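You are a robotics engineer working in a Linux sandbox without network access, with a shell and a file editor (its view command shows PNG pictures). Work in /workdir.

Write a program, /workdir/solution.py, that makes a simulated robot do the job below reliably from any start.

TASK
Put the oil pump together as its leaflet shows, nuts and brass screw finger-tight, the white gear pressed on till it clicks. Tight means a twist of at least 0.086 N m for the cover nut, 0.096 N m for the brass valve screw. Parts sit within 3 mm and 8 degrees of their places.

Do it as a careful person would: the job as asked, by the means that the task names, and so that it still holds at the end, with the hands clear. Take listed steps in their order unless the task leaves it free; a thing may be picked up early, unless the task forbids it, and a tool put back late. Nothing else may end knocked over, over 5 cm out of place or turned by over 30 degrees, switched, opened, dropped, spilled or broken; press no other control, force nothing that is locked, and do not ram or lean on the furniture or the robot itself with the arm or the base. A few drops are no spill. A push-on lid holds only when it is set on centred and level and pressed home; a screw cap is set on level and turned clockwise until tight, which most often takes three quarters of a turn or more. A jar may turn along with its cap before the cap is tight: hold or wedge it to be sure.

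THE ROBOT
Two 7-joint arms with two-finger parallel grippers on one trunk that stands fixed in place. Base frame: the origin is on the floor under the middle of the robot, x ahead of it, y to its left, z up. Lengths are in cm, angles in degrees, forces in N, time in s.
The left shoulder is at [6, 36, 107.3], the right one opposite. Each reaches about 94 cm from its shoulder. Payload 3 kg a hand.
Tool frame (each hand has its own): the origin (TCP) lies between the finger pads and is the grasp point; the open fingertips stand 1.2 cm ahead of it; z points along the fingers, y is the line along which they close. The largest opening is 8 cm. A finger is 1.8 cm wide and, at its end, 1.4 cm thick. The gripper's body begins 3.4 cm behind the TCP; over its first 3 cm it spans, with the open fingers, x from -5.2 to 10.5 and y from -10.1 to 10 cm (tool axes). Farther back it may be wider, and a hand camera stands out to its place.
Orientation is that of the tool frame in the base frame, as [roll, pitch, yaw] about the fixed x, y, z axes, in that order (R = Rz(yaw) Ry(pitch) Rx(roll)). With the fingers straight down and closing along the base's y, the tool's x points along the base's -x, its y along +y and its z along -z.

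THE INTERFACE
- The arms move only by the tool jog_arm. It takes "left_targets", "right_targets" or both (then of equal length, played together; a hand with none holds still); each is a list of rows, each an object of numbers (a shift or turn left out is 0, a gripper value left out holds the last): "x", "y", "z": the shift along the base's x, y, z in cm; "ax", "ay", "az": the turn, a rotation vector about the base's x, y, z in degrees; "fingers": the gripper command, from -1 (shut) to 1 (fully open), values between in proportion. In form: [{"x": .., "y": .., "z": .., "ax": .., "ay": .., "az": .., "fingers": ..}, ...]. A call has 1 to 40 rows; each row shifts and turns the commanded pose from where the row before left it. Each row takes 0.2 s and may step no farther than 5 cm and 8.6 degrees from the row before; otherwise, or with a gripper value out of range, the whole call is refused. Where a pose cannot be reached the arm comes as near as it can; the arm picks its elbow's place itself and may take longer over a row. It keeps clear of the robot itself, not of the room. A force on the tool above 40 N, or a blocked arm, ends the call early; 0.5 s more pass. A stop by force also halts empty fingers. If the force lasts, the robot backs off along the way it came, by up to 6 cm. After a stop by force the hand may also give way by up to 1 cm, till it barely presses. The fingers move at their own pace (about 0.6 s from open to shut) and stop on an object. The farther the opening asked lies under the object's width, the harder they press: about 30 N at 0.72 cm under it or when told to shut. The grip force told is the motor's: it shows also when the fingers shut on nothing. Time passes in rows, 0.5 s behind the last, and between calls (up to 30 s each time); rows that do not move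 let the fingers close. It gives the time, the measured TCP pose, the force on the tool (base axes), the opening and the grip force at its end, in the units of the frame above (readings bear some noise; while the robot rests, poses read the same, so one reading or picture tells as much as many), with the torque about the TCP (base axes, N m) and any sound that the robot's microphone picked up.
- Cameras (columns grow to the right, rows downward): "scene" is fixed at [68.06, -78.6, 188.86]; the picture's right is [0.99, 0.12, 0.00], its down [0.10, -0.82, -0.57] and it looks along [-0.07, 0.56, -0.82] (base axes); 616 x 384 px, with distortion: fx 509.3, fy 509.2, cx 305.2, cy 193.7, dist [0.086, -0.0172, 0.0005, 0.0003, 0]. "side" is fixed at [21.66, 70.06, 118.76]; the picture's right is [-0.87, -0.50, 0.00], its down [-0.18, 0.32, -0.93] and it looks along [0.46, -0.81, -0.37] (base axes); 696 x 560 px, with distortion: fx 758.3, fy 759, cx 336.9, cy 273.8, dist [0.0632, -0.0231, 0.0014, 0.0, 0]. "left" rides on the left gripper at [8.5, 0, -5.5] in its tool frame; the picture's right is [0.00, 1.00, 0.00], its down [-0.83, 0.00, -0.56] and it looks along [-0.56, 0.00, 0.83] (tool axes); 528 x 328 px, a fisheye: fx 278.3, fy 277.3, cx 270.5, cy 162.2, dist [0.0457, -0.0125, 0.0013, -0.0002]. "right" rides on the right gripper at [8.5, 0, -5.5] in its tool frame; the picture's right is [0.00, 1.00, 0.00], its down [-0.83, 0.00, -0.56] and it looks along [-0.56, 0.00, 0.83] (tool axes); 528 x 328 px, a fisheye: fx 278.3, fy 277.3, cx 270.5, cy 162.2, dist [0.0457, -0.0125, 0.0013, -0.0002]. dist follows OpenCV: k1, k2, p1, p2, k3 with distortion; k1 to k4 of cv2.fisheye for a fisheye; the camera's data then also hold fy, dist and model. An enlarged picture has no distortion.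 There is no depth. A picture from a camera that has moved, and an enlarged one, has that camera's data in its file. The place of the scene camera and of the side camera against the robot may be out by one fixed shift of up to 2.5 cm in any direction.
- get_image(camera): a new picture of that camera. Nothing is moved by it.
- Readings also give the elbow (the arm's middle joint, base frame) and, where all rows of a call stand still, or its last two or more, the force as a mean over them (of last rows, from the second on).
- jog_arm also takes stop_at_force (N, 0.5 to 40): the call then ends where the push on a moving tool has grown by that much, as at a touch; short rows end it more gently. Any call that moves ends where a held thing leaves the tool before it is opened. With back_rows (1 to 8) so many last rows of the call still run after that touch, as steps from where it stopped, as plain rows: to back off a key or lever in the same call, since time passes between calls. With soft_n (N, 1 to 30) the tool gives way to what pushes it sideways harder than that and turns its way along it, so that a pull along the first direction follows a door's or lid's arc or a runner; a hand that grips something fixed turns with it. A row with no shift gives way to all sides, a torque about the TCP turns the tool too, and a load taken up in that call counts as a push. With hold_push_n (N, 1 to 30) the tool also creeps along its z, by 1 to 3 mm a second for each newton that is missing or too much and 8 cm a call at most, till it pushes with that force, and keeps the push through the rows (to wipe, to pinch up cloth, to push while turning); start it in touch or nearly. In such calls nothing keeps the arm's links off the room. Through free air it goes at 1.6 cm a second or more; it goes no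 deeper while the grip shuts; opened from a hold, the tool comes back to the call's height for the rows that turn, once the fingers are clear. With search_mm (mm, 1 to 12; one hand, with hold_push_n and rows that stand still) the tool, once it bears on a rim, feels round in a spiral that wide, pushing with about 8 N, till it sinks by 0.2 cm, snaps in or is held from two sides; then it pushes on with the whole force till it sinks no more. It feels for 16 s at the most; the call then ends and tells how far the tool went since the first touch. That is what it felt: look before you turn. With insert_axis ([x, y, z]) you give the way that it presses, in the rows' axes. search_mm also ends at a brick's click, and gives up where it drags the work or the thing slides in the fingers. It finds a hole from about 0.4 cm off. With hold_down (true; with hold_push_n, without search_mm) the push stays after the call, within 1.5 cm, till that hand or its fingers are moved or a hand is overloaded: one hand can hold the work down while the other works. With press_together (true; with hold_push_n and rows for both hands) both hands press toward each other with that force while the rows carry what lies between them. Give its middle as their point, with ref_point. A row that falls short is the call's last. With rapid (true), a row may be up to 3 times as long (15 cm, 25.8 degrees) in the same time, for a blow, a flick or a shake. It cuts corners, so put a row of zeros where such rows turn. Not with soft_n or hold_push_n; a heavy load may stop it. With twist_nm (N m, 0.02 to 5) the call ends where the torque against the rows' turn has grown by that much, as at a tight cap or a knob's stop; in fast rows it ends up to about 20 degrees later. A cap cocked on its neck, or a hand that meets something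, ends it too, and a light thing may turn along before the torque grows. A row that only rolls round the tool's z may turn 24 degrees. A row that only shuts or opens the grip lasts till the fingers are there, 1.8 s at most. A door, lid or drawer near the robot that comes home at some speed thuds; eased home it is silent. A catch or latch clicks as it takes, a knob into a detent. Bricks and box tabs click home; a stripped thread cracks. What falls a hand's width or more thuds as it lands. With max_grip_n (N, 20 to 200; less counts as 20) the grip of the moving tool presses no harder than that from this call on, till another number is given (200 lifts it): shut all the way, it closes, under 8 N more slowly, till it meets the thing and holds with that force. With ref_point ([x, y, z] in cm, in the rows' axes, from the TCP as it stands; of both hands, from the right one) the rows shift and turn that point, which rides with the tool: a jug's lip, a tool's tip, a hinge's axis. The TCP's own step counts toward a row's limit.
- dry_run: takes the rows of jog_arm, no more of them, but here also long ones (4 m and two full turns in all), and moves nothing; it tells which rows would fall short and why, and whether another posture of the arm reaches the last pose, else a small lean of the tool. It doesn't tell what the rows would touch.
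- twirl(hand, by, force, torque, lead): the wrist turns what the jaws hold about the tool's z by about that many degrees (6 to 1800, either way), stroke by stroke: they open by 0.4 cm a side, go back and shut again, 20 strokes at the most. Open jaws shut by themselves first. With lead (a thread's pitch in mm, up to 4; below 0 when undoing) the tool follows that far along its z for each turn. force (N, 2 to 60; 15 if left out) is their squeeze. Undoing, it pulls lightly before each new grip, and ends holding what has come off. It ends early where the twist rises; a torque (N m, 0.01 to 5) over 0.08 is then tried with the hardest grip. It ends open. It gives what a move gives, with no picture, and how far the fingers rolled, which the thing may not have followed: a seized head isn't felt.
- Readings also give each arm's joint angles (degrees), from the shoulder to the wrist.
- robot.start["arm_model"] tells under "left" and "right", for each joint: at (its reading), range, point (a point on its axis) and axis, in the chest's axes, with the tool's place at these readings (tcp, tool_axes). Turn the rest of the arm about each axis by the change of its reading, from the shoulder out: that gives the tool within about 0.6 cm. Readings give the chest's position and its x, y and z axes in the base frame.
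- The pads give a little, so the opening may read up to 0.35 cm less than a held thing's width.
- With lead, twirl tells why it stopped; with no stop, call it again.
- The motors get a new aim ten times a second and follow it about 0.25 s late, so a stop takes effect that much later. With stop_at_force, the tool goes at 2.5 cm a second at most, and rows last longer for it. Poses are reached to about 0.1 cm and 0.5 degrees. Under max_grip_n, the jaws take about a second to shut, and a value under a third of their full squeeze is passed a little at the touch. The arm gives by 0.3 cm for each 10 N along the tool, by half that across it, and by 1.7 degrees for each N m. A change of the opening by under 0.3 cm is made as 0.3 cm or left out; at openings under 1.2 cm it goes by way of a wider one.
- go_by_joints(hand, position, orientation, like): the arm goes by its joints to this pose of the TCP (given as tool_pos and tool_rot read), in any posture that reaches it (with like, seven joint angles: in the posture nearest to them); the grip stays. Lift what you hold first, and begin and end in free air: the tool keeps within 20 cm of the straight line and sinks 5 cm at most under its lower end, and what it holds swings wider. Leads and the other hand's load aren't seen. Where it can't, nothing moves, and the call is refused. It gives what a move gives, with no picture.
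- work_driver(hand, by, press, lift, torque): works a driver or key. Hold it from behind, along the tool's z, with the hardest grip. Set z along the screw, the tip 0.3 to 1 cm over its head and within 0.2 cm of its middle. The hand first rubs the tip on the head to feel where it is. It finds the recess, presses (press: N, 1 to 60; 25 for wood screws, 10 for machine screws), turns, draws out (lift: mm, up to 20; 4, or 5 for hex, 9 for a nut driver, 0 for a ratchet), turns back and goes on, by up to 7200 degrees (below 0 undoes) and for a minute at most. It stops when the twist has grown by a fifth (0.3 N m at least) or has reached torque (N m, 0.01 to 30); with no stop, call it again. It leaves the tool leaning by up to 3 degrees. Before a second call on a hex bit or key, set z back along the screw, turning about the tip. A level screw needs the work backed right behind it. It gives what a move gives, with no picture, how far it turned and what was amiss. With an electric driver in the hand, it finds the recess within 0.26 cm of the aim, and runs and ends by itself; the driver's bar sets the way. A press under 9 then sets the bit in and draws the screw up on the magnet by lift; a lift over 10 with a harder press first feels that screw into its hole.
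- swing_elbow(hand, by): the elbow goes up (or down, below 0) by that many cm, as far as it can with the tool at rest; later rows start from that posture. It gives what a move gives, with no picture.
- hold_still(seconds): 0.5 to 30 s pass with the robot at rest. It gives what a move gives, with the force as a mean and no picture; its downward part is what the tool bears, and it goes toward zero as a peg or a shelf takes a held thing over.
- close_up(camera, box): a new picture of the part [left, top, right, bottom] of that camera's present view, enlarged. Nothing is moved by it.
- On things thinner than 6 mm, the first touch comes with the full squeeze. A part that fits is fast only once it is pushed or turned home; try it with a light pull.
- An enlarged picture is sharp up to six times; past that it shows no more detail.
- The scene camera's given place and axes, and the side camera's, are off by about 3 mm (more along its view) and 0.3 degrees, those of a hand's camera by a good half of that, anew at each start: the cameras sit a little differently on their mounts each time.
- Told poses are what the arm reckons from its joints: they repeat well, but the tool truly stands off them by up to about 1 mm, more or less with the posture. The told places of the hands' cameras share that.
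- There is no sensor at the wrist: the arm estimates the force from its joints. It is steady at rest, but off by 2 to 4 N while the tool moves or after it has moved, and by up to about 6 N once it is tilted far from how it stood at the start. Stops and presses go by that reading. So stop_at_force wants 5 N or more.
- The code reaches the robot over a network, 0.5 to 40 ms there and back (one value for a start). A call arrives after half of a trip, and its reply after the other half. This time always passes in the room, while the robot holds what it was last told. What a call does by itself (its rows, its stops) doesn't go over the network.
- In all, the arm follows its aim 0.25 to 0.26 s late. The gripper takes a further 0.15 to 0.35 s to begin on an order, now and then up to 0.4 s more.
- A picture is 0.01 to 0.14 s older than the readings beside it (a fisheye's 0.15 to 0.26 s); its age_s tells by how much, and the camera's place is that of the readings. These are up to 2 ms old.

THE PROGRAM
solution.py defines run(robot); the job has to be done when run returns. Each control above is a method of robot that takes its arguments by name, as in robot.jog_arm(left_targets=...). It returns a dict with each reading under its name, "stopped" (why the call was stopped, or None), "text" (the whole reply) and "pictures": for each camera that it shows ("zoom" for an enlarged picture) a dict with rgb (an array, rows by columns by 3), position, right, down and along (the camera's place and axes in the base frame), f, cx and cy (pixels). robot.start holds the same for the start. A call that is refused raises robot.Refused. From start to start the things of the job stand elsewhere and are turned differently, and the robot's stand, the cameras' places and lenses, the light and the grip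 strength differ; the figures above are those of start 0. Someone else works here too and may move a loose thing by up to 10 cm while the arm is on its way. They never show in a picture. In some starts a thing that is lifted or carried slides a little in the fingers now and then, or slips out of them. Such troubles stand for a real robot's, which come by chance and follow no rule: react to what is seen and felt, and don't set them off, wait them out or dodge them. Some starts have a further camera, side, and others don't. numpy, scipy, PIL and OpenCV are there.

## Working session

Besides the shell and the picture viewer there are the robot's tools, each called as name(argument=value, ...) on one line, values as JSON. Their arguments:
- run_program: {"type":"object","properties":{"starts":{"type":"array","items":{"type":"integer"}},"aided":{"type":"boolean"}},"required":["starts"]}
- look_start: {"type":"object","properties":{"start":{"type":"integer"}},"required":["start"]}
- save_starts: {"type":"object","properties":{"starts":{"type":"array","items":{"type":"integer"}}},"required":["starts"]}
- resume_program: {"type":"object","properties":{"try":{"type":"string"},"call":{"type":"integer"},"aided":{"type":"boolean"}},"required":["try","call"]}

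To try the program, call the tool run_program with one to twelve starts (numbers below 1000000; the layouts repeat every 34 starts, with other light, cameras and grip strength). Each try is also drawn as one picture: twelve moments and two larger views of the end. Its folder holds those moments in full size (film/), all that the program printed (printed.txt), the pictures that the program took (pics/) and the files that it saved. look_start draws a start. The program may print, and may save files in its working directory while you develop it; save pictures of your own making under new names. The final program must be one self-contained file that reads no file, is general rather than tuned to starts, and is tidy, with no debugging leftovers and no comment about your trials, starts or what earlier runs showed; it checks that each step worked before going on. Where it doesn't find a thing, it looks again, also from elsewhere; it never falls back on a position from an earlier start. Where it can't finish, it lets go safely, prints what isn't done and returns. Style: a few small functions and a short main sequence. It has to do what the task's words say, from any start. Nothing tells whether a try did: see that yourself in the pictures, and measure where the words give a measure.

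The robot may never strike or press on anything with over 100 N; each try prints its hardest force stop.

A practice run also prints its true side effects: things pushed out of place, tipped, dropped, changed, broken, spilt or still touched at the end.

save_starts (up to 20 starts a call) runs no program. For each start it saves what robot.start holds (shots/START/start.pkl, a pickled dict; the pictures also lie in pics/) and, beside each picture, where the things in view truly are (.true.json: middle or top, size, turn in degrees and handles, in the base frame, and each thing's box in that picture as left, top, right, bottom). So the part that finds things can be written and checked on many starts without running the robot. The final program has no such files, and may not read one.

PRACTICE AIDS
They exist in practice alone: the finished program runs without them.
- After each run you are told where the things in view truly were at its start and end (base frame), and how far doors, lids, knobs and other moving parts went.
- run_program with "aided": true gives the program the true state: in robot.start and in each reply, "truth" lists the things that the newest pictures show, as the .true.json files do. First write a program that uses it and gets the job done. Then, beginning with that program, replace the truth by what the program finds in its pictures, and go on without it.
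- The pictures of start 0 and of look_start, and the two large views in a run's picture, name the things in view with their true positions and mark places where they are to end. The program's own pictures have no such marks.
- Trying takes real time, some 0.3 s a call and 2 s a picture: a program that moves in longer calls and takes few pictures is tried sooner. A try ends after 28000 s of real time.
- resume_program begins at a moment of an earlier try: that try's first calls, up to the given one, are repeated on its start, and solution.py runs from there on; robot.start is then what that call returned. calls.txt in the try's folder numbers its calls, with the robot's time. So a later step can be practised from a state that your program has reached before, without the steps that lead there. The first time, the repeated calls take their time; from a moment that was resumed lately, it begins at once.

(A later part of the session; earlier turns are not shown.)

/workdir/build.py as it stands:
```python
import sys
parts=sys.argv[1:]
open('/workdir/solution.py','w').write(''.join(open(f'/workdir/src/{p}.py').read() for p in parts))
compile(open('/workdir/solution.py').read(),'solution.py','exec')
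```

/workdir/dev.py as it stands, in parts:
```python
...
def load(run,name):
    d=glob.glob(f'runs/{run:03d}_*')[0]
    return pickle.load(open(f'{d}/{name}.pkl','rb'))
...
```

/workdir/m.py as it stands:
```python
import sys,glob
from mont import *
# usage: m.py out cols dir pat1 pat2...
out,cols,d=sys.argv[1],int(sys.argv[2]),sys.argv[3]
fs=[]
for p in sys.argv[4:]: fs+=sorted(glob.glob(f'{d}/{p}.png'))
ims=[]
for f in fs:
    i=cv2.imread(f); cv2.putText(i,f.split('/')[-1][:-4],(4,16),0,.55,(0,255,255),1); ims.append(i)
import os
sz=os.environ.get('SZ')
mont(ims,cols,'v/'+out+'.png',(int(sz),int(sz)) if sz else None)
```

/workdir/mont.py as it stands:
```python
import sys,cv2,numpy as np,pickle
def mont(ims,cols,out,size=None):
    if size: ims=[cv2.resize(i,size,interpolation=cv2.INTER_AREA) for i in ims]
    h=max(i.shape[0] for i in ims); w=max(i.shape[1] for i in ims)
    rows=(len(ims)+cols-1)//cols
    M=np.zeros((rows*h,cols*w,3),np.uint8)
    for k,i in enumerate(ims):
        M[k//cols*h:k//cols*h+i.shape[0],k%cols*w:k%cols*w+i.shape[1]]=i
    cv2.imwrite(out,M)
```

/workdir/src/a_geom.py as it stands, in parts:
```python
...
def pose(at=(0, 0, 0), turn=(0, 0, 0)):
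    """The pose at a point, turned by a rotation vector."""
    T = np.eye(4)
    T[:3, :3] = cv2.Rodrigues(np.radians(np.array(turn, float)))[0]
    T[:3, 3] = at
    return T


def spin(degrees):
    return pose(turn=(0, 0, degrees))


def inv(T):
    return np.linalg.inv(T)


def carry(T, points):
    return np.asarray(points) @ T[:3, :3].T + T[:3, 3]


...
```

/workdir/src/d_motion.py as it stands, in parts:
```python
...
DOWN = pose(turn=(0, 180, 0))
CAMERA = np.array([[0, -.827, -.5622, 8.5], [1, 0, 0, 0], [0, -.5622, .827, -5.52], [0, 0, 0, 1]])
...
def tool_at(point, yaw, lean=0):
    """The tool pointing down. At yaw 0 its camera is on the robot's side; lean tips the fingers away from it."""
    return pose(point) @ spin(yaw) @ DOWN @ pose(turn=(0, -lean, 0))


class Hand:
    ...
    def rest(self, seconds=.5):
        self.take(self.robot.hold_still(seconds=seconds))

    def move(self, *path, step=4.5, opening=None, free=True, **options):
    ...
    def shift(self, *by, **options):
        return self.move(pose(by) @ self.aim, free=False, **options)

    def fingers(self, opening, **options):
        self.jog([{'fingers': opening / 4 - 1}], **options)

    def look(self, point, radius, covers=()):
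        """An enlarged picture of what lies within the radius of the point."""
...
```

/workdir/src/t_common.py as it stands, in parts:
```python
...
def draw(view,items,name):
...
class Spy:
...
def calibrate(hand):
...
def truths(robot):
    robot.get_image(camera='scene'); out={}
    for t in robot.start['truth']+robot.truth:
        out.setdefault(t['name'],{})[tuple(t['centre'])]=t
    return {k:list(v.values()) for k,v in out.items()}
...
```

```bash
cd /workdir; cat runs/014_start4/printed.txt | cut -c1-400;  SZ=330 python3 m.py a 6 runs/014_start4 '0*'
```

```text
fit body [70.787 -9.496 75.181] yaw -4.5 tilt 0.1 d [-0.013 -0.096 -0.019] agree 0.59
fit pl [67.125 19.627 75.291] yaw 0.1 tilt 0.3 d [-0.075  0.027  0.091] agree 0.75
width 1.09 force [0.4 0.3 0.3]
fit pl_held [ 70.432 -14.488  81.417] yaw -19.2 tilt 1.5 d [ 0.034  0.014 -0.023] agree 0.67
fit pl_body [70.783 -9.507 75.186] yaw -4.2 tilt 0.2 d [-0.004 -0.011  0.005] agree 0.56
err [-0.029 -0.019  0.006] [-0.768  1.081  0.017]
fit pl_held [ 70.403 -14.555  81.492] yaw -19.3 tilt 0.1 d [ 0.005 -0.006 -0.003] agree 0.66
fit pl_body [70.756 -9.533 75.182] yaw -4.2 tilt 0.2 d [-0.027 -0.026 -0.004] agree 0.56
err [-0.03   0.019 -0.076] [ 0.023 -0.177  0.062]
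   #26 jog_arm t=656.5 {'stop_at_force': 6} [70.22, -14.26, 83.19] [2.0, 1.7, 1.3] [-0.01, 0.18, 0.17] 1.09 ["stopped in row 10 (left hand): the force on the tool changed by as much as was asked; the commanded pose now lies on the row's line, as far along as the tool got"] []
   #27 hold_still t=657.6 {'seconds': 0.5} [70.22, -14.31, 83.27] [1.9, 0.8, 1.3] [-0.04, 0.2, 0.14] 1.09 [] []
depth -0.13347735946786088 [1.9 0.8 1.3]
   #28 jog_arm t=659.0 {} [70.22, -14.31, 83.27] [1.9, 0.8, 1.3] [-0.05, 0.19, 0.13] 1.98 [] []
   #29 jog_arm t=659.8 {} [70.17, -14.26, 87.18] [0.6, 0.6, 0.8] [-0.01, 0.0, 0.14] 1.98 [] []
   #30 hold_still t=660.8 {'seconds': 0.5} [70.18, -14.29, 87.23] [2.0, 0.6, 1.9] [-0.12, 0.14, 0.07] 1.98 [] []
[{'name': 'relief plunger', 'centre': [70.4, -14.4, 77.5], 'size': [1.2, 1.2, 1.8], 'yaw': -51.0, 'tilt': 0, 'foot_top_z': [76.6, 78.4]}, {'name': 'blue relief spring', 'centre': [78.2, 15.3, 74.9], 'size': [1.2, 1.2, 1.9], 'yaw': -25.0, 'tilt': 0, 'foot_top_z': [74.0, 75.9]}]
fit sp [78.23  15.212 73.828] yaw 0.6 tilt 0.1 d [ 0.03  -0.088 -0.172] agree 0.34
width 1.12 force [-0.9 -0.2  9. ]
fit sp_held [ 70.419 -14.559  81.595] yaw -19.6 tilt 0.5 d [-0.002 -0.013  0.158] agree 0.66
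fit sp_body [70.765 -9.502 75.176] yaw -4.2 tilt 0.2 d [ 0.008  0.031 -0.005] agree 0.55
err [-0.032  0.051 -0.186] [ 0.525 -0.485  0.405]
fit sp_held [ 70.306 -14.516  81.412] yaw -19.2 tilt 0.4 d [-0.009  0.01   0.008] agree 0.67
fit sp_body [70.761 -9.509 75.186] yaw -4.3 tilt 0.2 d [-0.003 -0.007  0.01 ] agree 0.56
err [0.068 0.008 0.013] [ 0.011 -0.49  -0.095]
   #51 jog_arm t=683.2 {'stop_at_force': 6} [70.22, -14.32, 82.57] [0.5, 1.6, 1.2] [-0.14, 0.18, 0.19] 1.12 [] []
   #52 hold_still t=684.2 {'seconds': 0.5} [70.22, -14.32, 82.6] [0.4, 1.6, 1.2] [-0.14, 0.17, 0.2] 1.12 [] []
depth -1.0207845034300824 [0.4 1.6 1.2]
   #53 jog_arm t=685.3 {} [70.22, -14.32, 82.6] [0.4, 1.7, 1.2] [-0.14, 0.19, 0.19] 2.02 [] []
   #54 jog_arm t=686.1 {} [70.16, -14.25, 86.53] [1.2, 0.6, 0.8] [-0.11, 0.1, 0.08] 2.02 [] []
   #55 hold_still t=687.1 {'seconds': 0.5} [70.15, -14.29, 86.58] [1.0, 0.9, 1.1] [-0.16, 0.14, 0.11] 2.02 [] []
[{'name': 'relief plunger', 'centre': [70.4, -14.4, 77.5], 'size': [1.2, 1.2, 1.8], 'yaw': -51.0, 'tilt': 0, 'foot_top_z': [76.6, 78.4]}, {'name': 'blue relief spring', 'centre': [70.5, -14.4, 79.3], 'size': [1.2, 1.2, 1.9], 'yaw': -44.0, 'tilt': 0, 'foot_top_z': [78.4, 80.3]}]
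fit bs [72.876 22.36  74.091] yaw -156.1 tilt 0.2 d [-0.024 -0.04   0.091] agree 0.60
width 1.79 force [-0.8 -0.4  7. ]
fit bs_held [ 70.489 -14.334  82.09 ] yaw 171.1 tilt 3.7 d [ 0.066  0.083 -0.   ] agree 0.61
fit bs_body [70.787 -9.511 75.184] yaw -4.2 tilt 0.3 d [ 0.026 -0.002 -0.002] agree 0.57
err [-0.092 -0.181 -0.073] [-2.473  2.407 -0.334]
fit bs_held [ 70.382 -14.505  81.967] yaw 170.9 tilt 0.1 d [ 0.005 -0.001  0.   ] agree 0.60
fit bs_body [70.798 -9.501 75.164] yaw -4.3 tilt 0.3 d [ 0.011  0.01  -0.02 ] agree 0.59
err [ 0.019 -0.002  0.028] [ 0.095 -0.175 -0.131]
   #76 jog_arm t=706.8 {} [70.3, -14.35, 84.47] [0.1, -0.2, 1.0] [0.06, -0.01, 0.08] 1.79 [] []
depth 0.9929435679003848 [ 0.1 -0.2  1. ]
   #77 jog_arm t=707.5 {} [70.28, -14.37, 84.32] [0.8, 0.3, 1.3] [-0.09, 0.1, 0.12] 1.79 [] []
depth 0.8431033328270008 [0.8 0.3 1.3]
   #78 jog_arm t=708.2 {} [70.27, -14.37, 84.2] [0.7, 0.1, 1.5] [0.03, 0.1, 0.08] 1.79 [] []
depth 0.7231498701741135 [0.7 0.1 1.5]
   #79 jog_arm t=709.0 {} [70.29, -14.37, 84.09] [0.7, -0.2, 1.6] [0.06, 0.1, 0.11] 1.79 [] []
depth 0.6130623131650328 [ 0.7 -0.2  1.6]
   #80 jog_arm t=709.9 {} [70.26, -14.36, 83.98] [0.7, 0.7, 0.7] [-0.05, 0.08, 0.06] 1.79 [] []
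depth 0.5027904772025238 [0.7 0.7 0.7]
   #81 jog_arm t=710.6 {} [70.27, -14.37, 83.93] [1.1, 0.0, 1.3] [0.11, 0.17, 0.04] 1.79 [] []
depth 0.4531541266740664 [1.1 0.  1.3]
   #82 jog_arm t=711.4 {} [70.27, -14.4, 83.78] [0.6, 0.1, 1.6] [0.03, 0.11, 0.07] 1.79 [] []
depth 0.30325865499485083 [0.6 0.1 1.6]
   #83 jog_arm t=712.1 {} [70.3, -14.38, 83.65] [1.2, 0.7, 1.3] [-0.01, 0.15, 0.12] 1.79 [] []
depth 0.17268520637969687 [1.2 0.7 1.3]
   #84 jog_arm t=713.0 {} [70.29, -14.38, 83.59] [0.4, 1.3, 1.9] [0.05, 0.07, 0.12] 1.79 [] []
depth 0.11310425010519687 [0.4 1.3 1.9]
   #85 jog_arm t=713.7 {} [70.28, -14.38, 83.59] [0.8, 1.0, 2.1] [0.03, 0.07, 0.13] 1.79 [] []
depth 0.11314889567454323 [0.8 1.  2.1]
   #86 jog_arm t=714.5 {} [70.28, -14.36, 83.48] [0.5, 1.8, 3.0] [0.05, 0.15, 0.18] 1.79 [] []
depth 0.003082520738432848 [0.5 1.8 3. ]
   #87 jog_arm t=715.2 {} [70.28, -14.36, 83.48] [0.7, 1.3, 4.5] [0.03, 0.13, 0.16] 1.79 [] []
depth 0.003084707416276089 [0.7 1.3 4.5]
   #88 jog_arm t=716.0 {} [70.28, -14.36, 83.48] [0.4, 1.7, 6.1] [0.02, 0.17, 0.15] 1.79 [] []
depth 0.0034657611989334924 [0.4 1.7 6.1]
   #89 jog_arm t=716.7 {} [70.28, -14.36, 83.48] [-0.5, 2.2, 7.6] [0.06, 0.16, 0.14] 1.79 [] []
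depth 0.0034657611989334924 [-0.5  2.2  7.6]
   #90 jog_arm t=717.4 {} [70.28, -14.36, 83.48] [-1.1, 2.6, 9.2] [0.08, 0.17, 0.16] 1.79 [] []
depth 0.0034657611989334924 [-1.1  2.6  9.2]
[{'name': 'relief plunger', 'centre': [70.4, -14.5, 77.5], 'size': [1.2, 1.2, 1.8], 'yaw': -50.0, 'tilt': 0, 'foot_top_z': [76.6, 78.4]}, {'name': 'blue relief spring', 'centre': [70.5, -14.4, 79.3], 'size': [1.2, 1.2, 1.9], 'yaw': -43.0, 'tilt': 0, 'foot_top_z': [78.4, 80.3]}, {'name': 'brass valve screw', 'centre': [70.4, -14.5, 81.9], 'size': [2.2, 1.9, 1.9], 'yaw': -159.0, 'tilt': 0, 'foot_top
```

View /workdir/v/a.png

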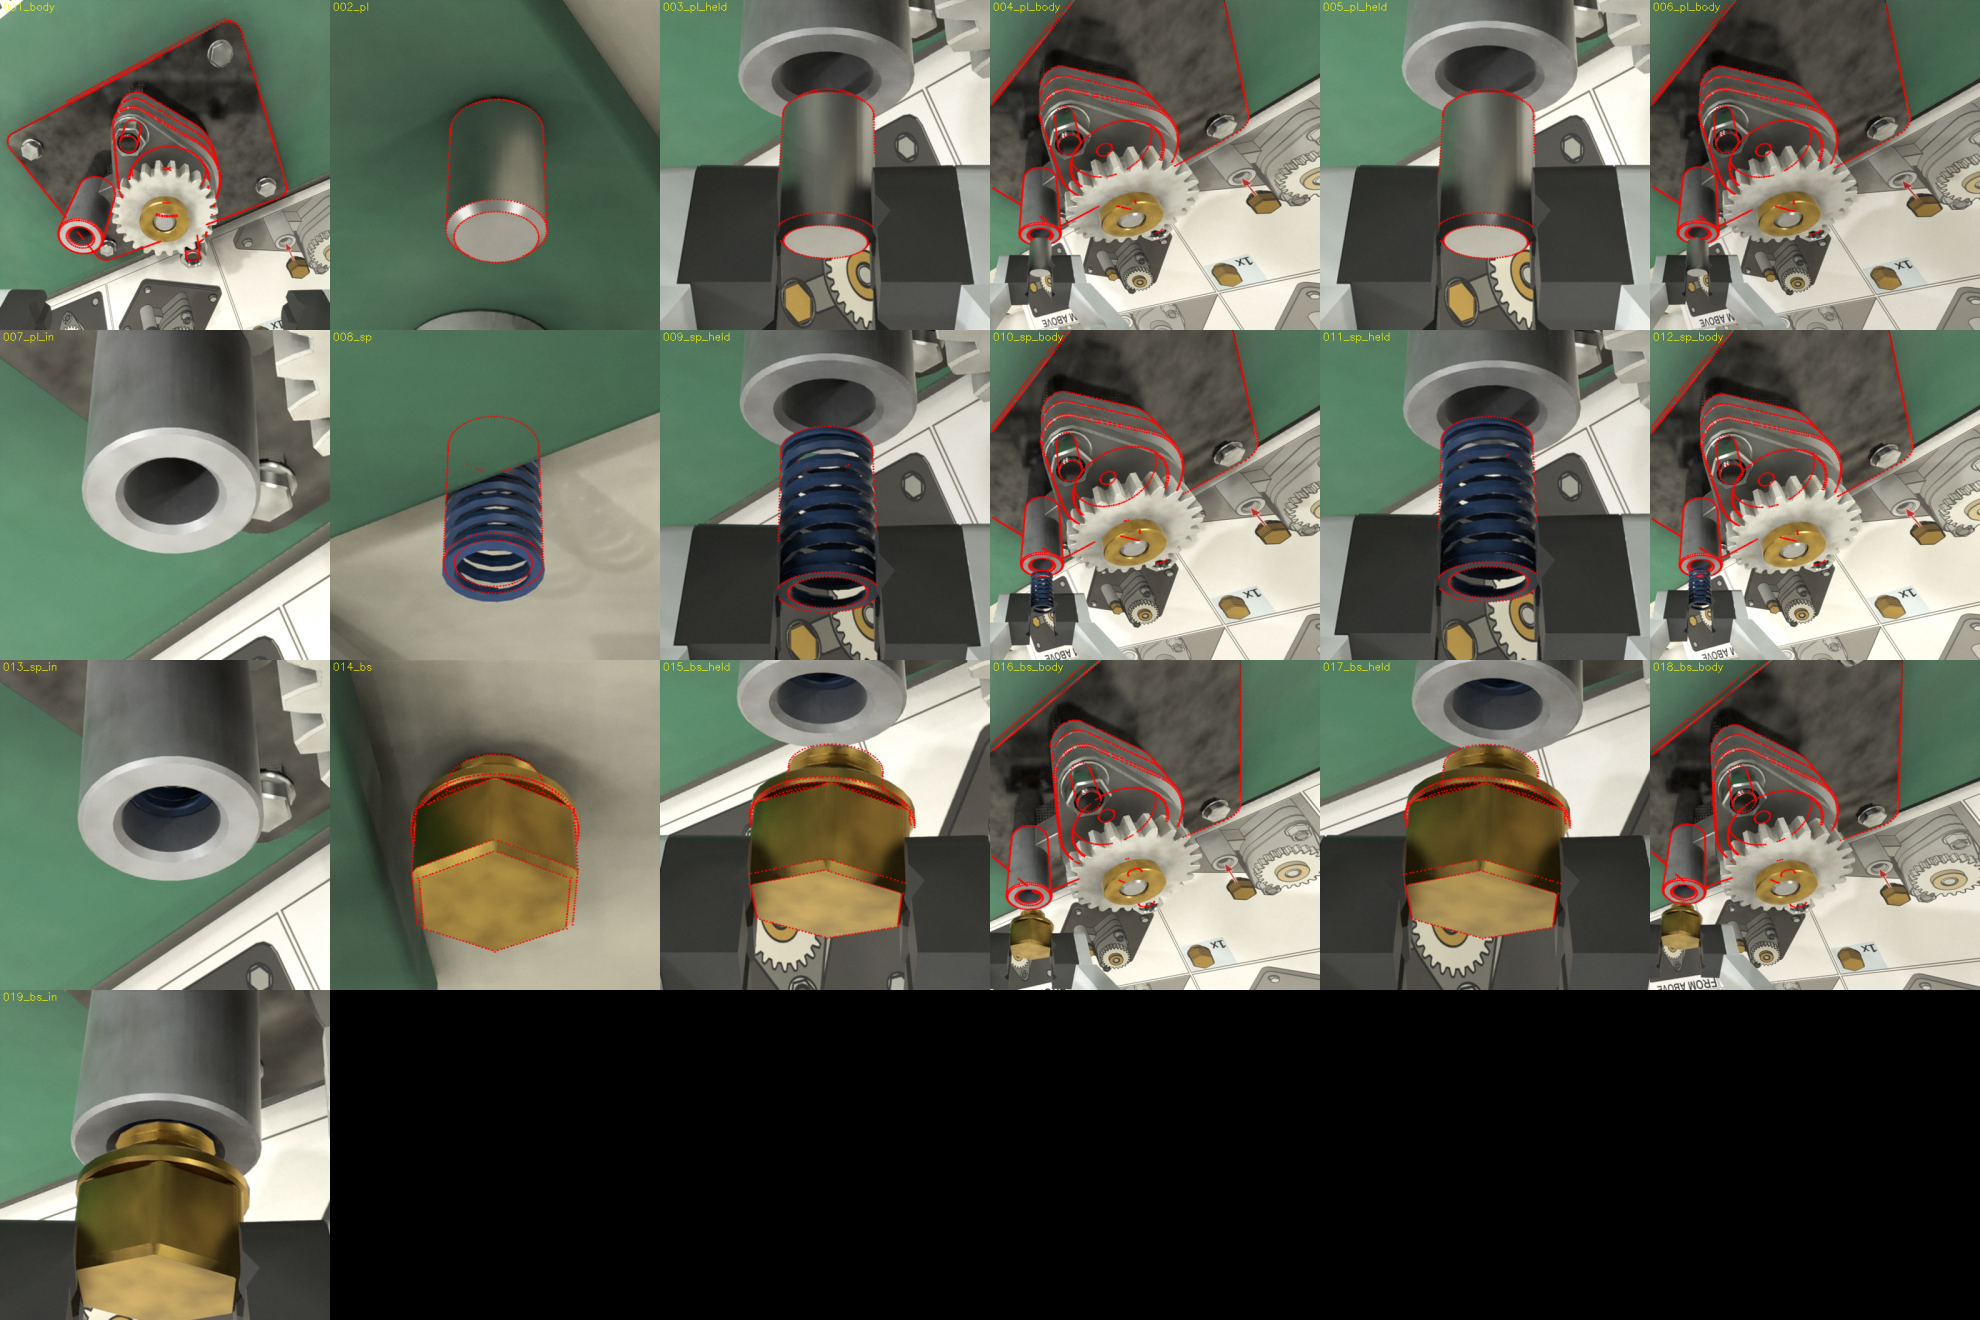

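```bash
cd /workdir; cat > src/t3.py <<'E'

def run(robot):
    robot=Spy(robot); L,R=Hand(robot,'left'),Hand(robot,'right')
    L.mount=inv(pose((.092,-.033,.116)))@CAMERA
    hand=L; c=np.array([70.4,-14.5]); c=carry(L.pose,(0,0,1.15)); tip=1.05; foot=c[2]-tip; print(c); lean=15; yaw=-35; span=60; af=1.9
    def at(y,z): return pose((*c[:2],z+tip))@spin(y)@DOWN@pose(turn=(0,-lean,0))@pose((0,0,-1.15))
    def show(s): print(s,hand.pose[:3,3]-hand.aim[:3,3],hand.force,hand.width,hand.torque[2])
    def tr():
        v=L.look(c,2); print([(t['centre'],t['yaw'],t['tilt'],t['foot_top_z']) for t in robot.truth if 'body' in t['name'] or 'brass' in t['name']]); return v
    hand.shift(0,0,.3); show('ease')
    for stroke in range(40):
        w=hand.width
        for k in range(1,int(span/20)+1):
            foot-=.125/18
            hand.move(at(yaw-20*k,foot),free=False)
            if stroke<3 or hand.width>w+.02: show('turn')
            if hand.width>w+.06: break
        else:
            show('end'); v=tr()
            if stroke in(0,3): draw(v,[],'bs')
            hand.fingers(af+.6)
            hand.move(at(yaw-span,foot+.5),at(yaw-span/2,foot+.5),at(yaw,foot+.5)); hand.move(at(yaw,foot))
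            hand.fingers(0,max_grip_n=200); show('shut')
            if hand.width>1.95 or hand.width<1.5: break
            continue
        break
    hand.fingers(af+.6); hand.shift(0,0,2); hand.rest(); draw(tr(),[],'end')
E
python3 build.py a_geom b_vision c_parts d_motion t_common t3; tail -1 runs/014_start4/calls.txt
```

```text
576 717.5 s close_up
```

resume_program(try="014_start4", call=576, aided=true)

```text
start 4: the program ran to its end; ended at 942 s after 200 calls; force stops 0; side effects: none; picture: runs/015_start4/film.png
truly, at the start (base frame, cm): outer rotor middle [66.4, 5.3, 75.9], turned -62.0 degrees; inner rotor middle [59.2, 12.2, 75.9], turned -126.0 degrees; pump shaft middle [72.0, 16.5, 78.3], turned -90.0 degrees; pump cover middle [69.7, -31.2, 76.0], turned -145.0 degrees; relief plunger middle [67.2, 19.6, 76.1], turned -19.0 degrees; blue relief spring middle [78.2, 15.3, 74.9], turned -25.0 degrees; cover nut middle [67.9, -23.2, 75.7], turned -91.0 degrees; cover nut middle [61.8, -37.8, 75.7], turned 151.0 degrees; white drive gear middle [60.2, -9.4, 75.9], turned 24.0 degrees; brass valve screw middle [72.9, 22.4, 74.9], turned -126.0 degrees; oil pump body middle [70.7, -10.0, 78.2], turned -90.0 degrees; oil pump leaflet middle [88.1, -10.0, 87.3], turned -90.0 degrees
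truly, at the end (base frame, cm): pump shaft middle [70.9, -9.5, 79.5], turned -119.0 degrees; pump cover middle [70.9, -9.5, 80.0], turned -95.0 degrees; relief plunger middle [70.4, -14.5, 77.5], turned -51.0 degrees; blue relief spring middle [70.5, -14.5, 79.3], turned -44.0 degrees; cover nut middle [67.2, -9.2, 80.6], turned -58.0 degrees; cover nut middle [74.4, -9.8, 81.0], turned -109.0 degrees; white drive gear middle [70.9, -9.5, 81.9], turned -4.0 degrees; brass valve screw middle [70.4, -14.5, 81.4], turned -159.0 degrees; oil pump body middle [70.7, -10.3, 78.2], turned -94.0 degrees; oil pump leaflet middle [88.1, -10.0, 87.3], turned -90.0 degrees; bucket tappet middle [43.7, -67.5, 75.1], turned -90.0 degrees; bucket tappet middle [49.5, -67.5, 75.1], turned -90.0 degrees; red exhaust camshaft middle [56.8, -71.5, 77.4], turned -90.0 degrees
 -14.5, 81.6], 144.0, 0, [80.6, 82.5]), ([70.7, -10.3, 78.2], -94.0, 0, [75.2, 81.3])]
shut [ 0.009 -0.05  -0.041] [0.9 1.2 1.1] 1.82 0.16
end [-0.091 -0.066  0.   ] [ 2.2 -2.4  1.8] 1.82 0.0
[([70.4, -14.5, 81.6], 84.0, 0, [80.6, 82.5]), ([70.7, -10.3, 78.2], -94.0, 0, [75.2, 81.3])]
shut [ 0.009 -0.07   0.22 ] [1.3 1.7 4.7] 1.79 0.08
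end [-0.091 -0.106  0.211] [-1.6  2.5  7.3] 1.79 0.1
[([70.4, -14.5, 81.5], 24.0, 0, [80.6, 82.5]), ([70.7, -10.3, 78.2], -94.0, 0, [75.2, 81.3])]
shut [-0.031 -0.02   0.031] [ 1.8 -2.2  3.4] 1.79 0.15
end [-0.081 -0.036  0.042] [ 1.  -1.3  6. ] 1.79 0.09
[([70.4, -14.5, 81.5], -35.0, 0, [80.6, 82.5]), ([70.7, -10.3, 78.2], -94.0, 0, [75.2, 81.3])]
shut [ 0.019 -0.02   0.072] [ 0.7 -1.7  3.4] 1.79 0.1
end [-0.081 -0.056  0.063] [-0.8  0.1  6.4] 1.79 0.03
[([70.4, -14.5, 81.5], -94.0, 0, [80.6, 82.5]), ([70.7, -10.3, 78.2], -94.0, 0, [75.2, 81.3])]
shut [ 0.039 -0.06   0.263] [ 0.7 -0.4  4.9] 1.79 0.11
end [-0.081 -0.126  0.263] [ 0.7 -0.2  5.6] 1.79 0.04
[([70.4, -14.5, 81.5], -156.0, 0, [80.5, 82.4]), ([70.8, -10.3, 78.2], -94.0, 0, [75.2, 81.3])]
shut [ 0.039 -0.04  -0.017] [2.  0.4 2.5] 1.82 0.2
end [-0.071 -0.086 -0.016] [ 1.5 -1.8  3.4] 1.82 0.03
[([70.4, -14.5, 81.5], 145.0, 0, [80.5, 82.4]), ([70.8, -10.3, 78.2], -94.0, 0, [75.2, 81.3])]
shut [ 0.079 -0.08   0.304] [ 0.8 -0.2  6.1] 1.79 0.12
end [-0.071 -0.146  0.315] [-0.8  0.2  7.8] 1.79 0.14
[([70.4, -14.5, 81.4], 85.0, 0, [80.5, 82.4]), ([70.8, -10.3, 78.2], -94.0, 0, [75.2, 81.3])]
shut [-0.001 -0.02  -0.005] [ 0.7 -0.8  4.1] 1.82 0.13
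end [-0.081 -0.046 -0.014] [0.2 0.8 2.9] 1.82 0.13
[([70.4, -14.5, 81.4], 25.0, 0, [80.5, 82.4]), ([70.8, -10.3, 78.2], -94.0, 0, [75.2, 81.3])]
shut [-0.081  0.02   0.056] [ 0.9 -0.8  3.7] 1.79 0.13
end [-0.071  0.004  0.037] [-0.3 -0.2  5.6] 1.79 0.02
[([70.4, -14.5, 81.4], -35.0, 0, [80.5, 82.4]), ([70.8, -10.3, 78.2], -94.0, 0, [75.2, 81.3])]
shut [-0.001 -0.02  -0.003] [1.3 0.8 2. ] 1.82 0.13
end [-0.081 -0.056  0.018] [1.1 1.  2.5] 1.82 0.09
[([70.4, -14.5, 81.4], -95.0, 0, [80.4, 82.3]), ([70.8, -10.3, 78.2], -94.0, 0, [75.2, 81.3])]
shut [-0.021 -0.     0.038] [0.8 0.5 2.6] 1.79 0.2
end [-0.081 -0.006  0.058] [0.2 0.4 5. ] 1.79 0.22
[([70.4, -14.5, 81.4], -154.0, 0, [80.4, 82.3]), ([70.7, -10.3, 78.2], -94.0, 0, [75.2, 81.3])]
shut [-0.051 -0.01   0.008] [1.1 0.3 0.7] 1.79 0.04
turn [-0.054 -0.013  0.055] [1.5 0.9 1.3] 1.98 0.42
[([70.4, -14.5, 81.4], -159.0, 0, [80.4, 82.3]), ([70.7, -10.3, 78.2], -94.0, 0, [75.2, 81.3])]
```

```bash
cd /workdir; cat runs/015_start4/printed.txt | cut -c1-400;  python3 m.py a 4 runs/015_start4 '0*'
```

```text
[ 70.455 -14.591  82.361]
ease [ 0.   0.  -0.3] [0.4 1.5 5.9] 1.79 0.16
turn [-0.004  0.007 -0.005] [1.1 1.9 7.7] 1.79 0.11
turn [-0.028 -0.017  0.012] [0.2 2.9 8.8] 1.79 0.08
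turn [-0.041 -0.006  0.009] [-2.8  3.5  8.6] 1.79 0.09
end [-0.041 -0.006  0.009] [-2.8  3.5  8.6] 1.79 0.09
[([70.4, -14.5, 81.8], 147.0, 0, [80.9, 82.8]), ([70.7, -10.3, 78.2], -94.0, 0, [75.2, 81.3])]
shut [-0.021  0.01  -0.011] [1.  0.1 0.7] 1.82 0.08
turn [-0.034  0.007 -0.024] [1.2 0.  1.4] 1.82 0.18
turn [-0.028 -0.007 -0.007] [1.2 0.9 1.6] 1.82 0.09
turn [-0.051  0.024  0.01 ] [2.5 1.3 2. ] 1.82 0.03
end [-0.051  0.024  0.01 ] [2.5 1.3 2. ] 1.82 0.03
[([70.4, -14.5, 81.8], 86.0, 0, [80.9, 82.8]), ([70.7, -10.3, 78.2], -94.0, 0, [75.2, 81.3])]
shut [-0.001  0.01   0.09 ] [ 1.3 -0.9  2.2] 1.79 0.17
turn [ 0.006 -0.003  0.087] [ 1.3 -1.   1. ] 1.79 0.22
turn [-0.018 -0.037  0.074] [1.8 0.8 1.6] 1.79 0.05
turn [-0.051  0.004  0.091] [1.2 1.4 1.5] 1.79 -0.06
end [-0.051  0.004  0.091] [1.2 1.4 1.5] 1.79 -0.06
[([70.4, -14.5, 81.8], 26.0, 0, [80.8, 82.7]), ([70.7, -10.3, 78.2], -94.0, 0, [75.2, 81.3])]
shut [-0.011  0.01   0.031] [0.7 0.  1.5] 1.79 0.16
end [-0.061 -0.006  0.062] [1.7 0.6 2. ] 1.79 -0.02
[([70.4, -14.5, 81.8], -34.0, 0, [80.8, 82.7]), ([70.7, -10.3, 78.2], -94.0, 0, [75.2, 81.3])]
shut [ 0.069 -0.04   0.052] [ 4.1 -1.2  0.2] 1.79 0.07
end [-0.061 -0.086  0.083] [ 2.  -1.7  2.6] 1.79 0.08
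[([70.4, -14.5, 81.8], -95.0, 0, [80.8, 82.7]), ([70.7, -10.3, 78.2], -94.0, 0, [75.2, 81.3])]
shut [-0.031  0.02  -0.007] [ 0.1 -0.5  0.8] 1.82 0.07
end [-0.051  0.024  0.003] [1.4 0.8 2.8] 1.82 -0.09
[([70.4, -14.5, 81.7], -155.0, 0, [80.8, 82.7]), ([70.7, -10.3, 78.2], -94.0, 0, [75.2, 81.3])]
shut [-0.061  0.01   0.003] [1.  2.  0.5] 1.79 0.15
end [-0.051  0.024  0.044] [0.6 0.9 1.7] 1.79 0.14
[([70.4, -14.5, 81.7], 145.0, 0, [80.8, 82.7]), ([70.7, -10.3, 78.2], -94.0, 0, [75.2, 81.3])]
shut [-0.051  0.01  -0.066] [0.9 0.6 1. ] 1.82 0.19
end [-0.091 -0.016 -0.075] [ 1.  -0.1  3.2] 1.82 0.09
[([70.4, -14.5, 81.7], 85.0, 0, [80.7, 82.6]), ([70.7, -10.3, 78.2], -94.0, 0, [75.2, 81.3])]
shut [-0.011 -0.02  -0.035] [1.1 0.9 1.2] 1.82 0.17
end [-0.081 -0.046 -0.024] [0.7 4.4 2.7] 1.82 -0.04
[([70.4, -14.5, 81.7], 25.0, 0, [80.7, 82.6]), ([70.7, -10.3, 78.2], -94.0, 0, [75.2, 81.3])]
shut [ 0.049 -0.07   0.116] [0.6 0.1 4. ] 1.79 0.15
end [-0.091 -0.086  0.167] [ 2.  -1.6  3.9] 1.79 0.11
[([70.4, -14.5, 81.7], -36.0, 0, [80.7, 82.6]), ([70.7, -10.3, 78.2], -94.0, 0, [75.2, 81.3])]
shut [-0.031 -0.02   0.147] [1.3 1.  3.8] 1.79 0.07
end [-0.071 -0.046  0.178] [-0.3  2.4  6.3] 1.79 0.13
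[([70.4, -14.5, 81.6], -95.0, 0, [80.7, 82.6]), ([70.7, -10.3, 78.2], -94.0, 0, [75.2, 81.3])]
shut [ 0.039 -0.07   0.158] [0.5 1.1 4.6] 1.79 0.06
end [-0.091 -0.116  0.168] [-0.9 -0.2  6.5] 1.79 0.04
[([70.4, -14.5, 81.6], -155.0, 0, [80.7, 82.6]), ([70.7, -10.3, 78.2], -94.0, 0, [75.2, 81.3])]
shut [ 0.029 -0.07  -0.062] [1.4 0.2 1.4] 1.82 0.2
end [-0.081 -0.096 -0.051] [ 3.3 -2.7  2.9] 1.82 -0.01
[([70.4, -14.5, 81.6], 144.0, 0, [80.6, 82.5]), ([70.7, -10.3, 78.2], -94.0, 0, [75.2, 81.3])]
shut [ 0.009 -0.05  -0.041] [0.9 1.2 1.1] 1.82 0.16
end [-0.091 -0.066  0.   ] [ 2.2 -2.4  1.8] 1.82 0.0
[([70.4, -14.5, 81.6], 84.0, 0, [80.6, 82.5]), ([70.7, -10.3, 78.2], -94.0, 0, [75.2, 81.3])]
shut [ 0.009 -0.07   0.22 ] [1.3 1.7 4.7] 1.79 0.08
end [-0.091 -0.106  0.211] [-1.6  2.5  7.3] 1.79 0.1
[([70.4, -14.5, 81.5], 24.0, 0, [80.6, 82.5]), ([70.7, -10.3, 78.2], -94.0, 0, [75.2, 81.3])]
shut [-0.031 -0.02   0.031] [ 1.8 -2.2  3.4] 1.79 0.15
end [-0.081 -0.036  0.042] [ 1.  -1.3  6. ] 1.79 0.09
[([70.4, -14.5, 81.5], -35.0, 0, [80.6, 82.5]), ([70.7, -10.3, 78.2], -94.0, 0, [75.2, 81.3])]
shut [ 0.019 -0.02   0.072] [ 0.7 -1.7  3.4] 1.79 0.1
end [-0.081 -0.056  0.063] [-0.8  0.1  6.4] 1.79 0.03
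[([70.4, -14.5, 81.5], -94.0, 0, [80.6, 82.5]), ([70.7, -10.3, 78.2], -94.0, 0, [75.2, 81.3])]
shut [ 0.039 -0.06   0.263] [ 0.7 -0.4  4.9] 1.79 0.11
end [-0.081 -0.126  0.263] [ 0.7 -0.2  5.6] 1.79 0.04
[([70.4, -14.5, 81.5], -156.0, 0, [80.5, 82.4]), ([70.8, -10.3, 78.2], -94.0, 0, [75.2, 81.3])]
shut [ 0.039 -0.04  -0.017] [2.  0.4 2.5] 1.82 0.2
end [-0.071 -0.086 -0.016] [ 1.5 -1.8  3.4] 1.82 0.03
[([70.4, -14.5, 81.5], 145.0, 0, [80.5, 82.4]), ([70.8, -10.3, 78.2], -94.0, 0, [75.2, 81.3])]
shut [ 0.079 -0.08   0.304] [ 0.8 -0.2  6.1] 1.79 0.12
end [-0.071 -0.146  0.315] [-0.8  0.2  7.8] 1.79 0.14
[([70.4, -14.5, 81.4], 85.0, 0, [80.5, 82.4]), ([70.8, -10.3, 78.2], -94.0, 0, [75.2, 81.3])]
shut [-0.001 -0.02  -0.005] [ 0.7 -0.8  4.1] 1.82 0.13
end [-0.081 -0.046 -0.014] [0.2 0.8 2.9] 1.82 0.13
[([70.4, -14.5, 81.4], 25.0, 0, [80.5, 82.4]), ([70.8, -10.3, 78.2], -94.0, 0, [75.2, 81.3])]
shut [-0.081  0.02   0.056] [ 0.9 -0.8  3.7] 1.79 0.13
end [-0.071  0.004  0.037] [-0.3 -0.2  5.6] 1.79 0.02
[([70.4, -14.5, 81.4], -35.0, 0, [80.5, 82.4]), ([70.8, -10.3, 78.2], -94.0, 0, [75.2, 81.3])]
shut [-0.001 -0.02  -0.003] [1.3 0.8 2. ] 1.82 0.13
end [-0.081 -0.056  0.018] [1.1 1.  2.5] 1.82 0.09
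[([70.4, -14.5, 81.4], -95.0, 0, [80.4, 82.3]), ([70.8, -10.3, 78.2], -94.0, 0, [75.2, 81.3])]
shut [-0.021 -0.     0.038] [0.8 0.5 2.6] 1.79 0.2
end [-0.081 -0.006  0.058] [0.2 0.4 5. ] 1.79 0.22
[([70.4, -14.5, 81.4], -154.0, 0, [80.4, 82.3]), ([70.7, -10.3, 78.2], -94.0, 0, [75.2, 81.3])]
shut [-0.051 -0.01   0.008] [1.1 0.3 0.7] 1.79 0.04
turn [-0.054 -0.013  0.055] [1.5 0.9 1.3] 1.98 0.42
[([70.4, -14.5, 81.4], -159.0, 0, [80.4, 82.3]), ([70.7, -10.3, 78.2], -94.0, 0, [75.2, 81.3])]
```

```bash
cd /workdir; python3 - <<'E'
import json,glob,pickle,numpy as np
for s in range(34):
    th={}
    for f in glob.glob(f'shots/{s}/pics/*.true.json'):
        for t in json.load(open(f))['things']: th[t['name']]=t
    sh=np.array(th['pump shaft']['centre']) if 'pump shaft' in th else None
    l=th.get('oil pump leaflet')
    st=pickle.load(open(f'shots/{s}/start.pkl','rb'))
    print(s, l and (np.round(np.array(l['centre'])-sh+[1.3,26.5,0],1).tolist(),l['size'],l['yaw']), st['left_tool_pos'],st['left_tool_rot'],st['right_tool_pos'],st['right_tool_rot'],st['left_gripper_width'])
E
cat > src/t4.py <<'E'

def keep(view,name,**k):
    cv2.imwrite(name+'.png',view.rgb[:,:,::-1])
    pickle.dump(dict(rgb=view.rgb,f=view.f,cx=view.centre[0],cy=view.centre[1],camera=view.camera,**k),open(name+'.pkl','wb'))
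def cam_at(eye,yaw,lean):
    T=tool_at((0,0,0),yaw,lean); T[:3,3]=np.array(eye)-carry(T,CAMERA[:3,3]); return T
def run(robot):
    robot=Spy(robot); L,R=Hand(robot,'left'),Hand(robot,'right')
    tr=truths(robot)
    c=np.array(tr['pump shaft'][0]['centre'])-(1.3,26.5,0); c[2]=75.2
    for hand,s in((L,1),(R,-1)):
        hand.move(tool_at((42,s*45,105),0))
    for hand,s in((L,1),(R,-1)):
        hand.move(cam_at((44,s*12,113),0,-5)); hand.rest()
        calibrate(hand)
        keep(hand.look(np.array((72,s*18,75.)),30),'over_'+hand.side)
        keep(hand.look(np.array((72,-5,75.)),50),'wide_'+hand.side)
        for k,y in enumerate((10,30)):
            hand.move(cam_at(c+(-13,s*y,25),0,-10)); hand.rest()
            keep(hand.look(c+(-2,s*y,0),16),'sv_%s%d'%(hand.side,k))
        hand.move(tool_at((42,s*45,105),0))
E
python3 build.py a_geom b_vision c_parts d_motion t_common t4
```

```text
0 ([17.4, 0.0, 9.0], [42.0, 19.3, 26.5], -90.0) [64.5, 20.12, 102.27] [179.9, 0.0, 179.9] [52.16, -22.02, 106.03] [-180.0, 0.1, -180.0] 8.0
1 None [53.02, 17.08, 101.13] [-180.0, 0.0, -179.9] [55.81, -39.48, 107.39] [180.0, 0.0, -180.0] 7.99
2 None [33.54, 67.71, 100.17] [179.9, 0.0, 179.9] [57.88, -21.65, 109.78] [180.0, 0.0, -179.9] 7.99
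3 None [58.13, 17.13, 100.88] [179.9, 0.0, -179.9] [53.98, -33.67, 100.34] [180.0, 0.0, -179.9] 8.0
4 ([17.4, 0.0, 9.0], [42.0, 19.3, 26.5], -90.0) [49.12, 19.68, 100.79] [180.0, 0.0, 179.9] [58.94, -20.26, 103.25] [180.0, 0.0, -180.0] 8.0
5 None [54.33, 9.84, 103.16] [180.0, 0.0, 180.0] [47.34, -38.38, 99.99] [180.0, 0.0, 180.0] 7.99
6 ([17.2, -2.9, 9.0], [42.0, 19.3, 26.5], -89.0) [53.93, 21.79, 100.93] [180.0, 0.0, 179.9] [63.79, -28.75, 102.89] [180.0, 0.0, -180.0] 8.0
7 None [62.41, 16.0, 109.73] [180.0, 0.0, -180.0] [45.96, -33.66, 108.85] [180.0, 0.0, 179.9] 7.99
8 None [49.11, 16.21, 104.63] [-180.0, 0.0, -180.0] [60.48, -30.72, 105.78] [180.0, 0.0, -179.9] 7.99
9 None [56.55, 20.67, 109.91] [-179.9, -0.1, -179.8] [51.18, -26.43, 108.39] [180.0, 0.0, -179.9] 7.99
10 None [52.5, 18.82, 102.45] [179.9, 0.0, 180.0] [52.41, -29.17, 103.2] [180.0, 0.1, 179.9] 8.01
11 None [61.14, 20.31, 109.76] [-179.9, 0.1, -179.9] [59.4, -30.5, 102.85] [180.0, 0.0, -179.9] 8.0
12 None [50.97, 15.03, 102.73] [179.9, 0.0, -180.0] [49.35, -21.5, 108.45] [-180.0, -0.1, 179.9] 8.0
13 None [50.62, 14.28, 106.11] [180.0, 0.0, -180.0] [52.88, -33.12, 106.87] [180.0, 0.0, 180.0] 8.0
14 None [51.12, 28.18, 101.44] [-180.0, 0.0, -180.0] [48.14, -19.71, 103.83] [-180.0, 0.0, -180.0] 7.99
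15 None [57.6, 28.63, 101.83] [180.0, 0.1, -180.0] [58.36, -20.34, 101.82] [-180.0, 0.0, 180.0] 8.0
16 ([17.1, -0.8, 9.0], [42.0, 19.3, 26.5], -91.0) [62.04, 27.4, 103.73] [-179.9, -0.1, -179.7] [64.44, -21.4, 102.37] [-180.0, -0.1, -179.9] 8.0
17 None [53.93, 27.99, 100.46] [180.0, 0.0, -180.0] [56.7, -26.35, 108.97] [180.0, -0.1, -179.9] 8.0
18 None [59.25, 15.66, 105.68] [180.0, 0.0, 180.0] [45.94, -23.27, 110.23] [180.0, 0.0, -180.0] 8.01
19 ([17.4, -0.4, 9.0], [42.0, 19.3, 26.5], -88.0) [50.59, 20.97, 104.66] [180.0, -0.1, -180.0] [59.06, -22.13, 106.59] [-180.0, 0.0, 180.0] 7.99
20 None [65.15, 25.39, 110.61] [180.0, 0.0, 180.0] [47.6, -21.78, 104.66] [-179.9, 0.0, -179.8] 7.99
21 None [63.85, 15.53, 109.27] [-180.0, 0.0, 180.0] [50.92, -31.92, 108.75] [180.0, 0.0, -179.9] 8.0
22 ([17.6, 1.3, 9.0], [42.0, 19.3, 26.5], -90.0) [56.57, 25.67, 102.25] [180.0, 0.0, -180.0] [63.9, -27.5, 106.35] [180.0, 0.0, -179.9] 8.02
23 ([17.4, 0.0, 9.0], [42.0, 19.3, 26.5], -90.0) [58.59, 23.93, 100.81] [-180.0, 0.0, -179.9] [59.01, -27.5, 107.65] [180.0, 0.0, -179.9] 8.0
24 ([17.4, 0.0, 9.0], [42.0, 19.3, 26.5], -90.0) [59.48, 19.97, 106.58] [-180.0, 0.0, 180.0] [49.21, -20.14, 110.13] [-180.0, 0.0, 180.0] 7.99
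25 ([17.8, 1.7, 9.0], [42.0, 19.3, 26.5], -90.0) [49.89, 23.92, 108.82] [-180.0, 0.0, -179.9] [58.1, -32.17, 103.55] [180.0, 0.0, 180.0] 7.99
26 ([17.4, 0.0, 9.0], [42.0, 19.3, 26.5], -90.0) [48.35, 24.75, 104.37] [-179.9, 0.0, -179.9] [59.5, -23.04, 104.82] [-179.9, 0.0, -179.8] 8.01
27 None [55.37, 15.94, 105.44] [-180.0, 0.0, 180.0] [48.77, -28.78, 109.33] [180.0, 0.0, 180.0] 8.02
28 ([17.4, 0.0, 9.0], [42.0, 19.3, 26.5], -90.0) [56.59, 24.54, 108.91] [-179.9, 0.0, 180.0] [61.29, -23.82, 99.66] [180.0, 0.0, 180.0] 8.0
29 None [49.85, 23.27, 104.11] [-180.0, 0.0, 180.0] [57.75, -24.28, 100.37] [179.9, -0.1, -179.9] 8.01
30 ([17.4, 0.0, 9.0], [42.0, 19.3, 26.5], -90.0) [52.93, 25.78, 110.56] [180.0, 0.0, 180.0] [66.1, -18.17, 102.13] [180.0, 0.0, -180.0] 7.99
31 ([18.0, 0.8, 9.0], [42.0, 19.3, 26.5], -90.0) [56.85, 25.29, 100.06] [-180.0, 0.0, -180.0] [54.41, -24.86, 103.19] [180.0, 0.0, -179.9] 8.01
32 None [58.28, 35.64, 101.88] [-180.0, 0.0, -180.0] [60.32, -15.84, 109.08] [180.0, 0.0, 180.0] 7.99
33 None [57.85, 29.3, 110.43] [-180.0, 0.0, -179.9] [50.09, -25.33, 99.97] [180.0, 0.0, -180.0] 8.01
```

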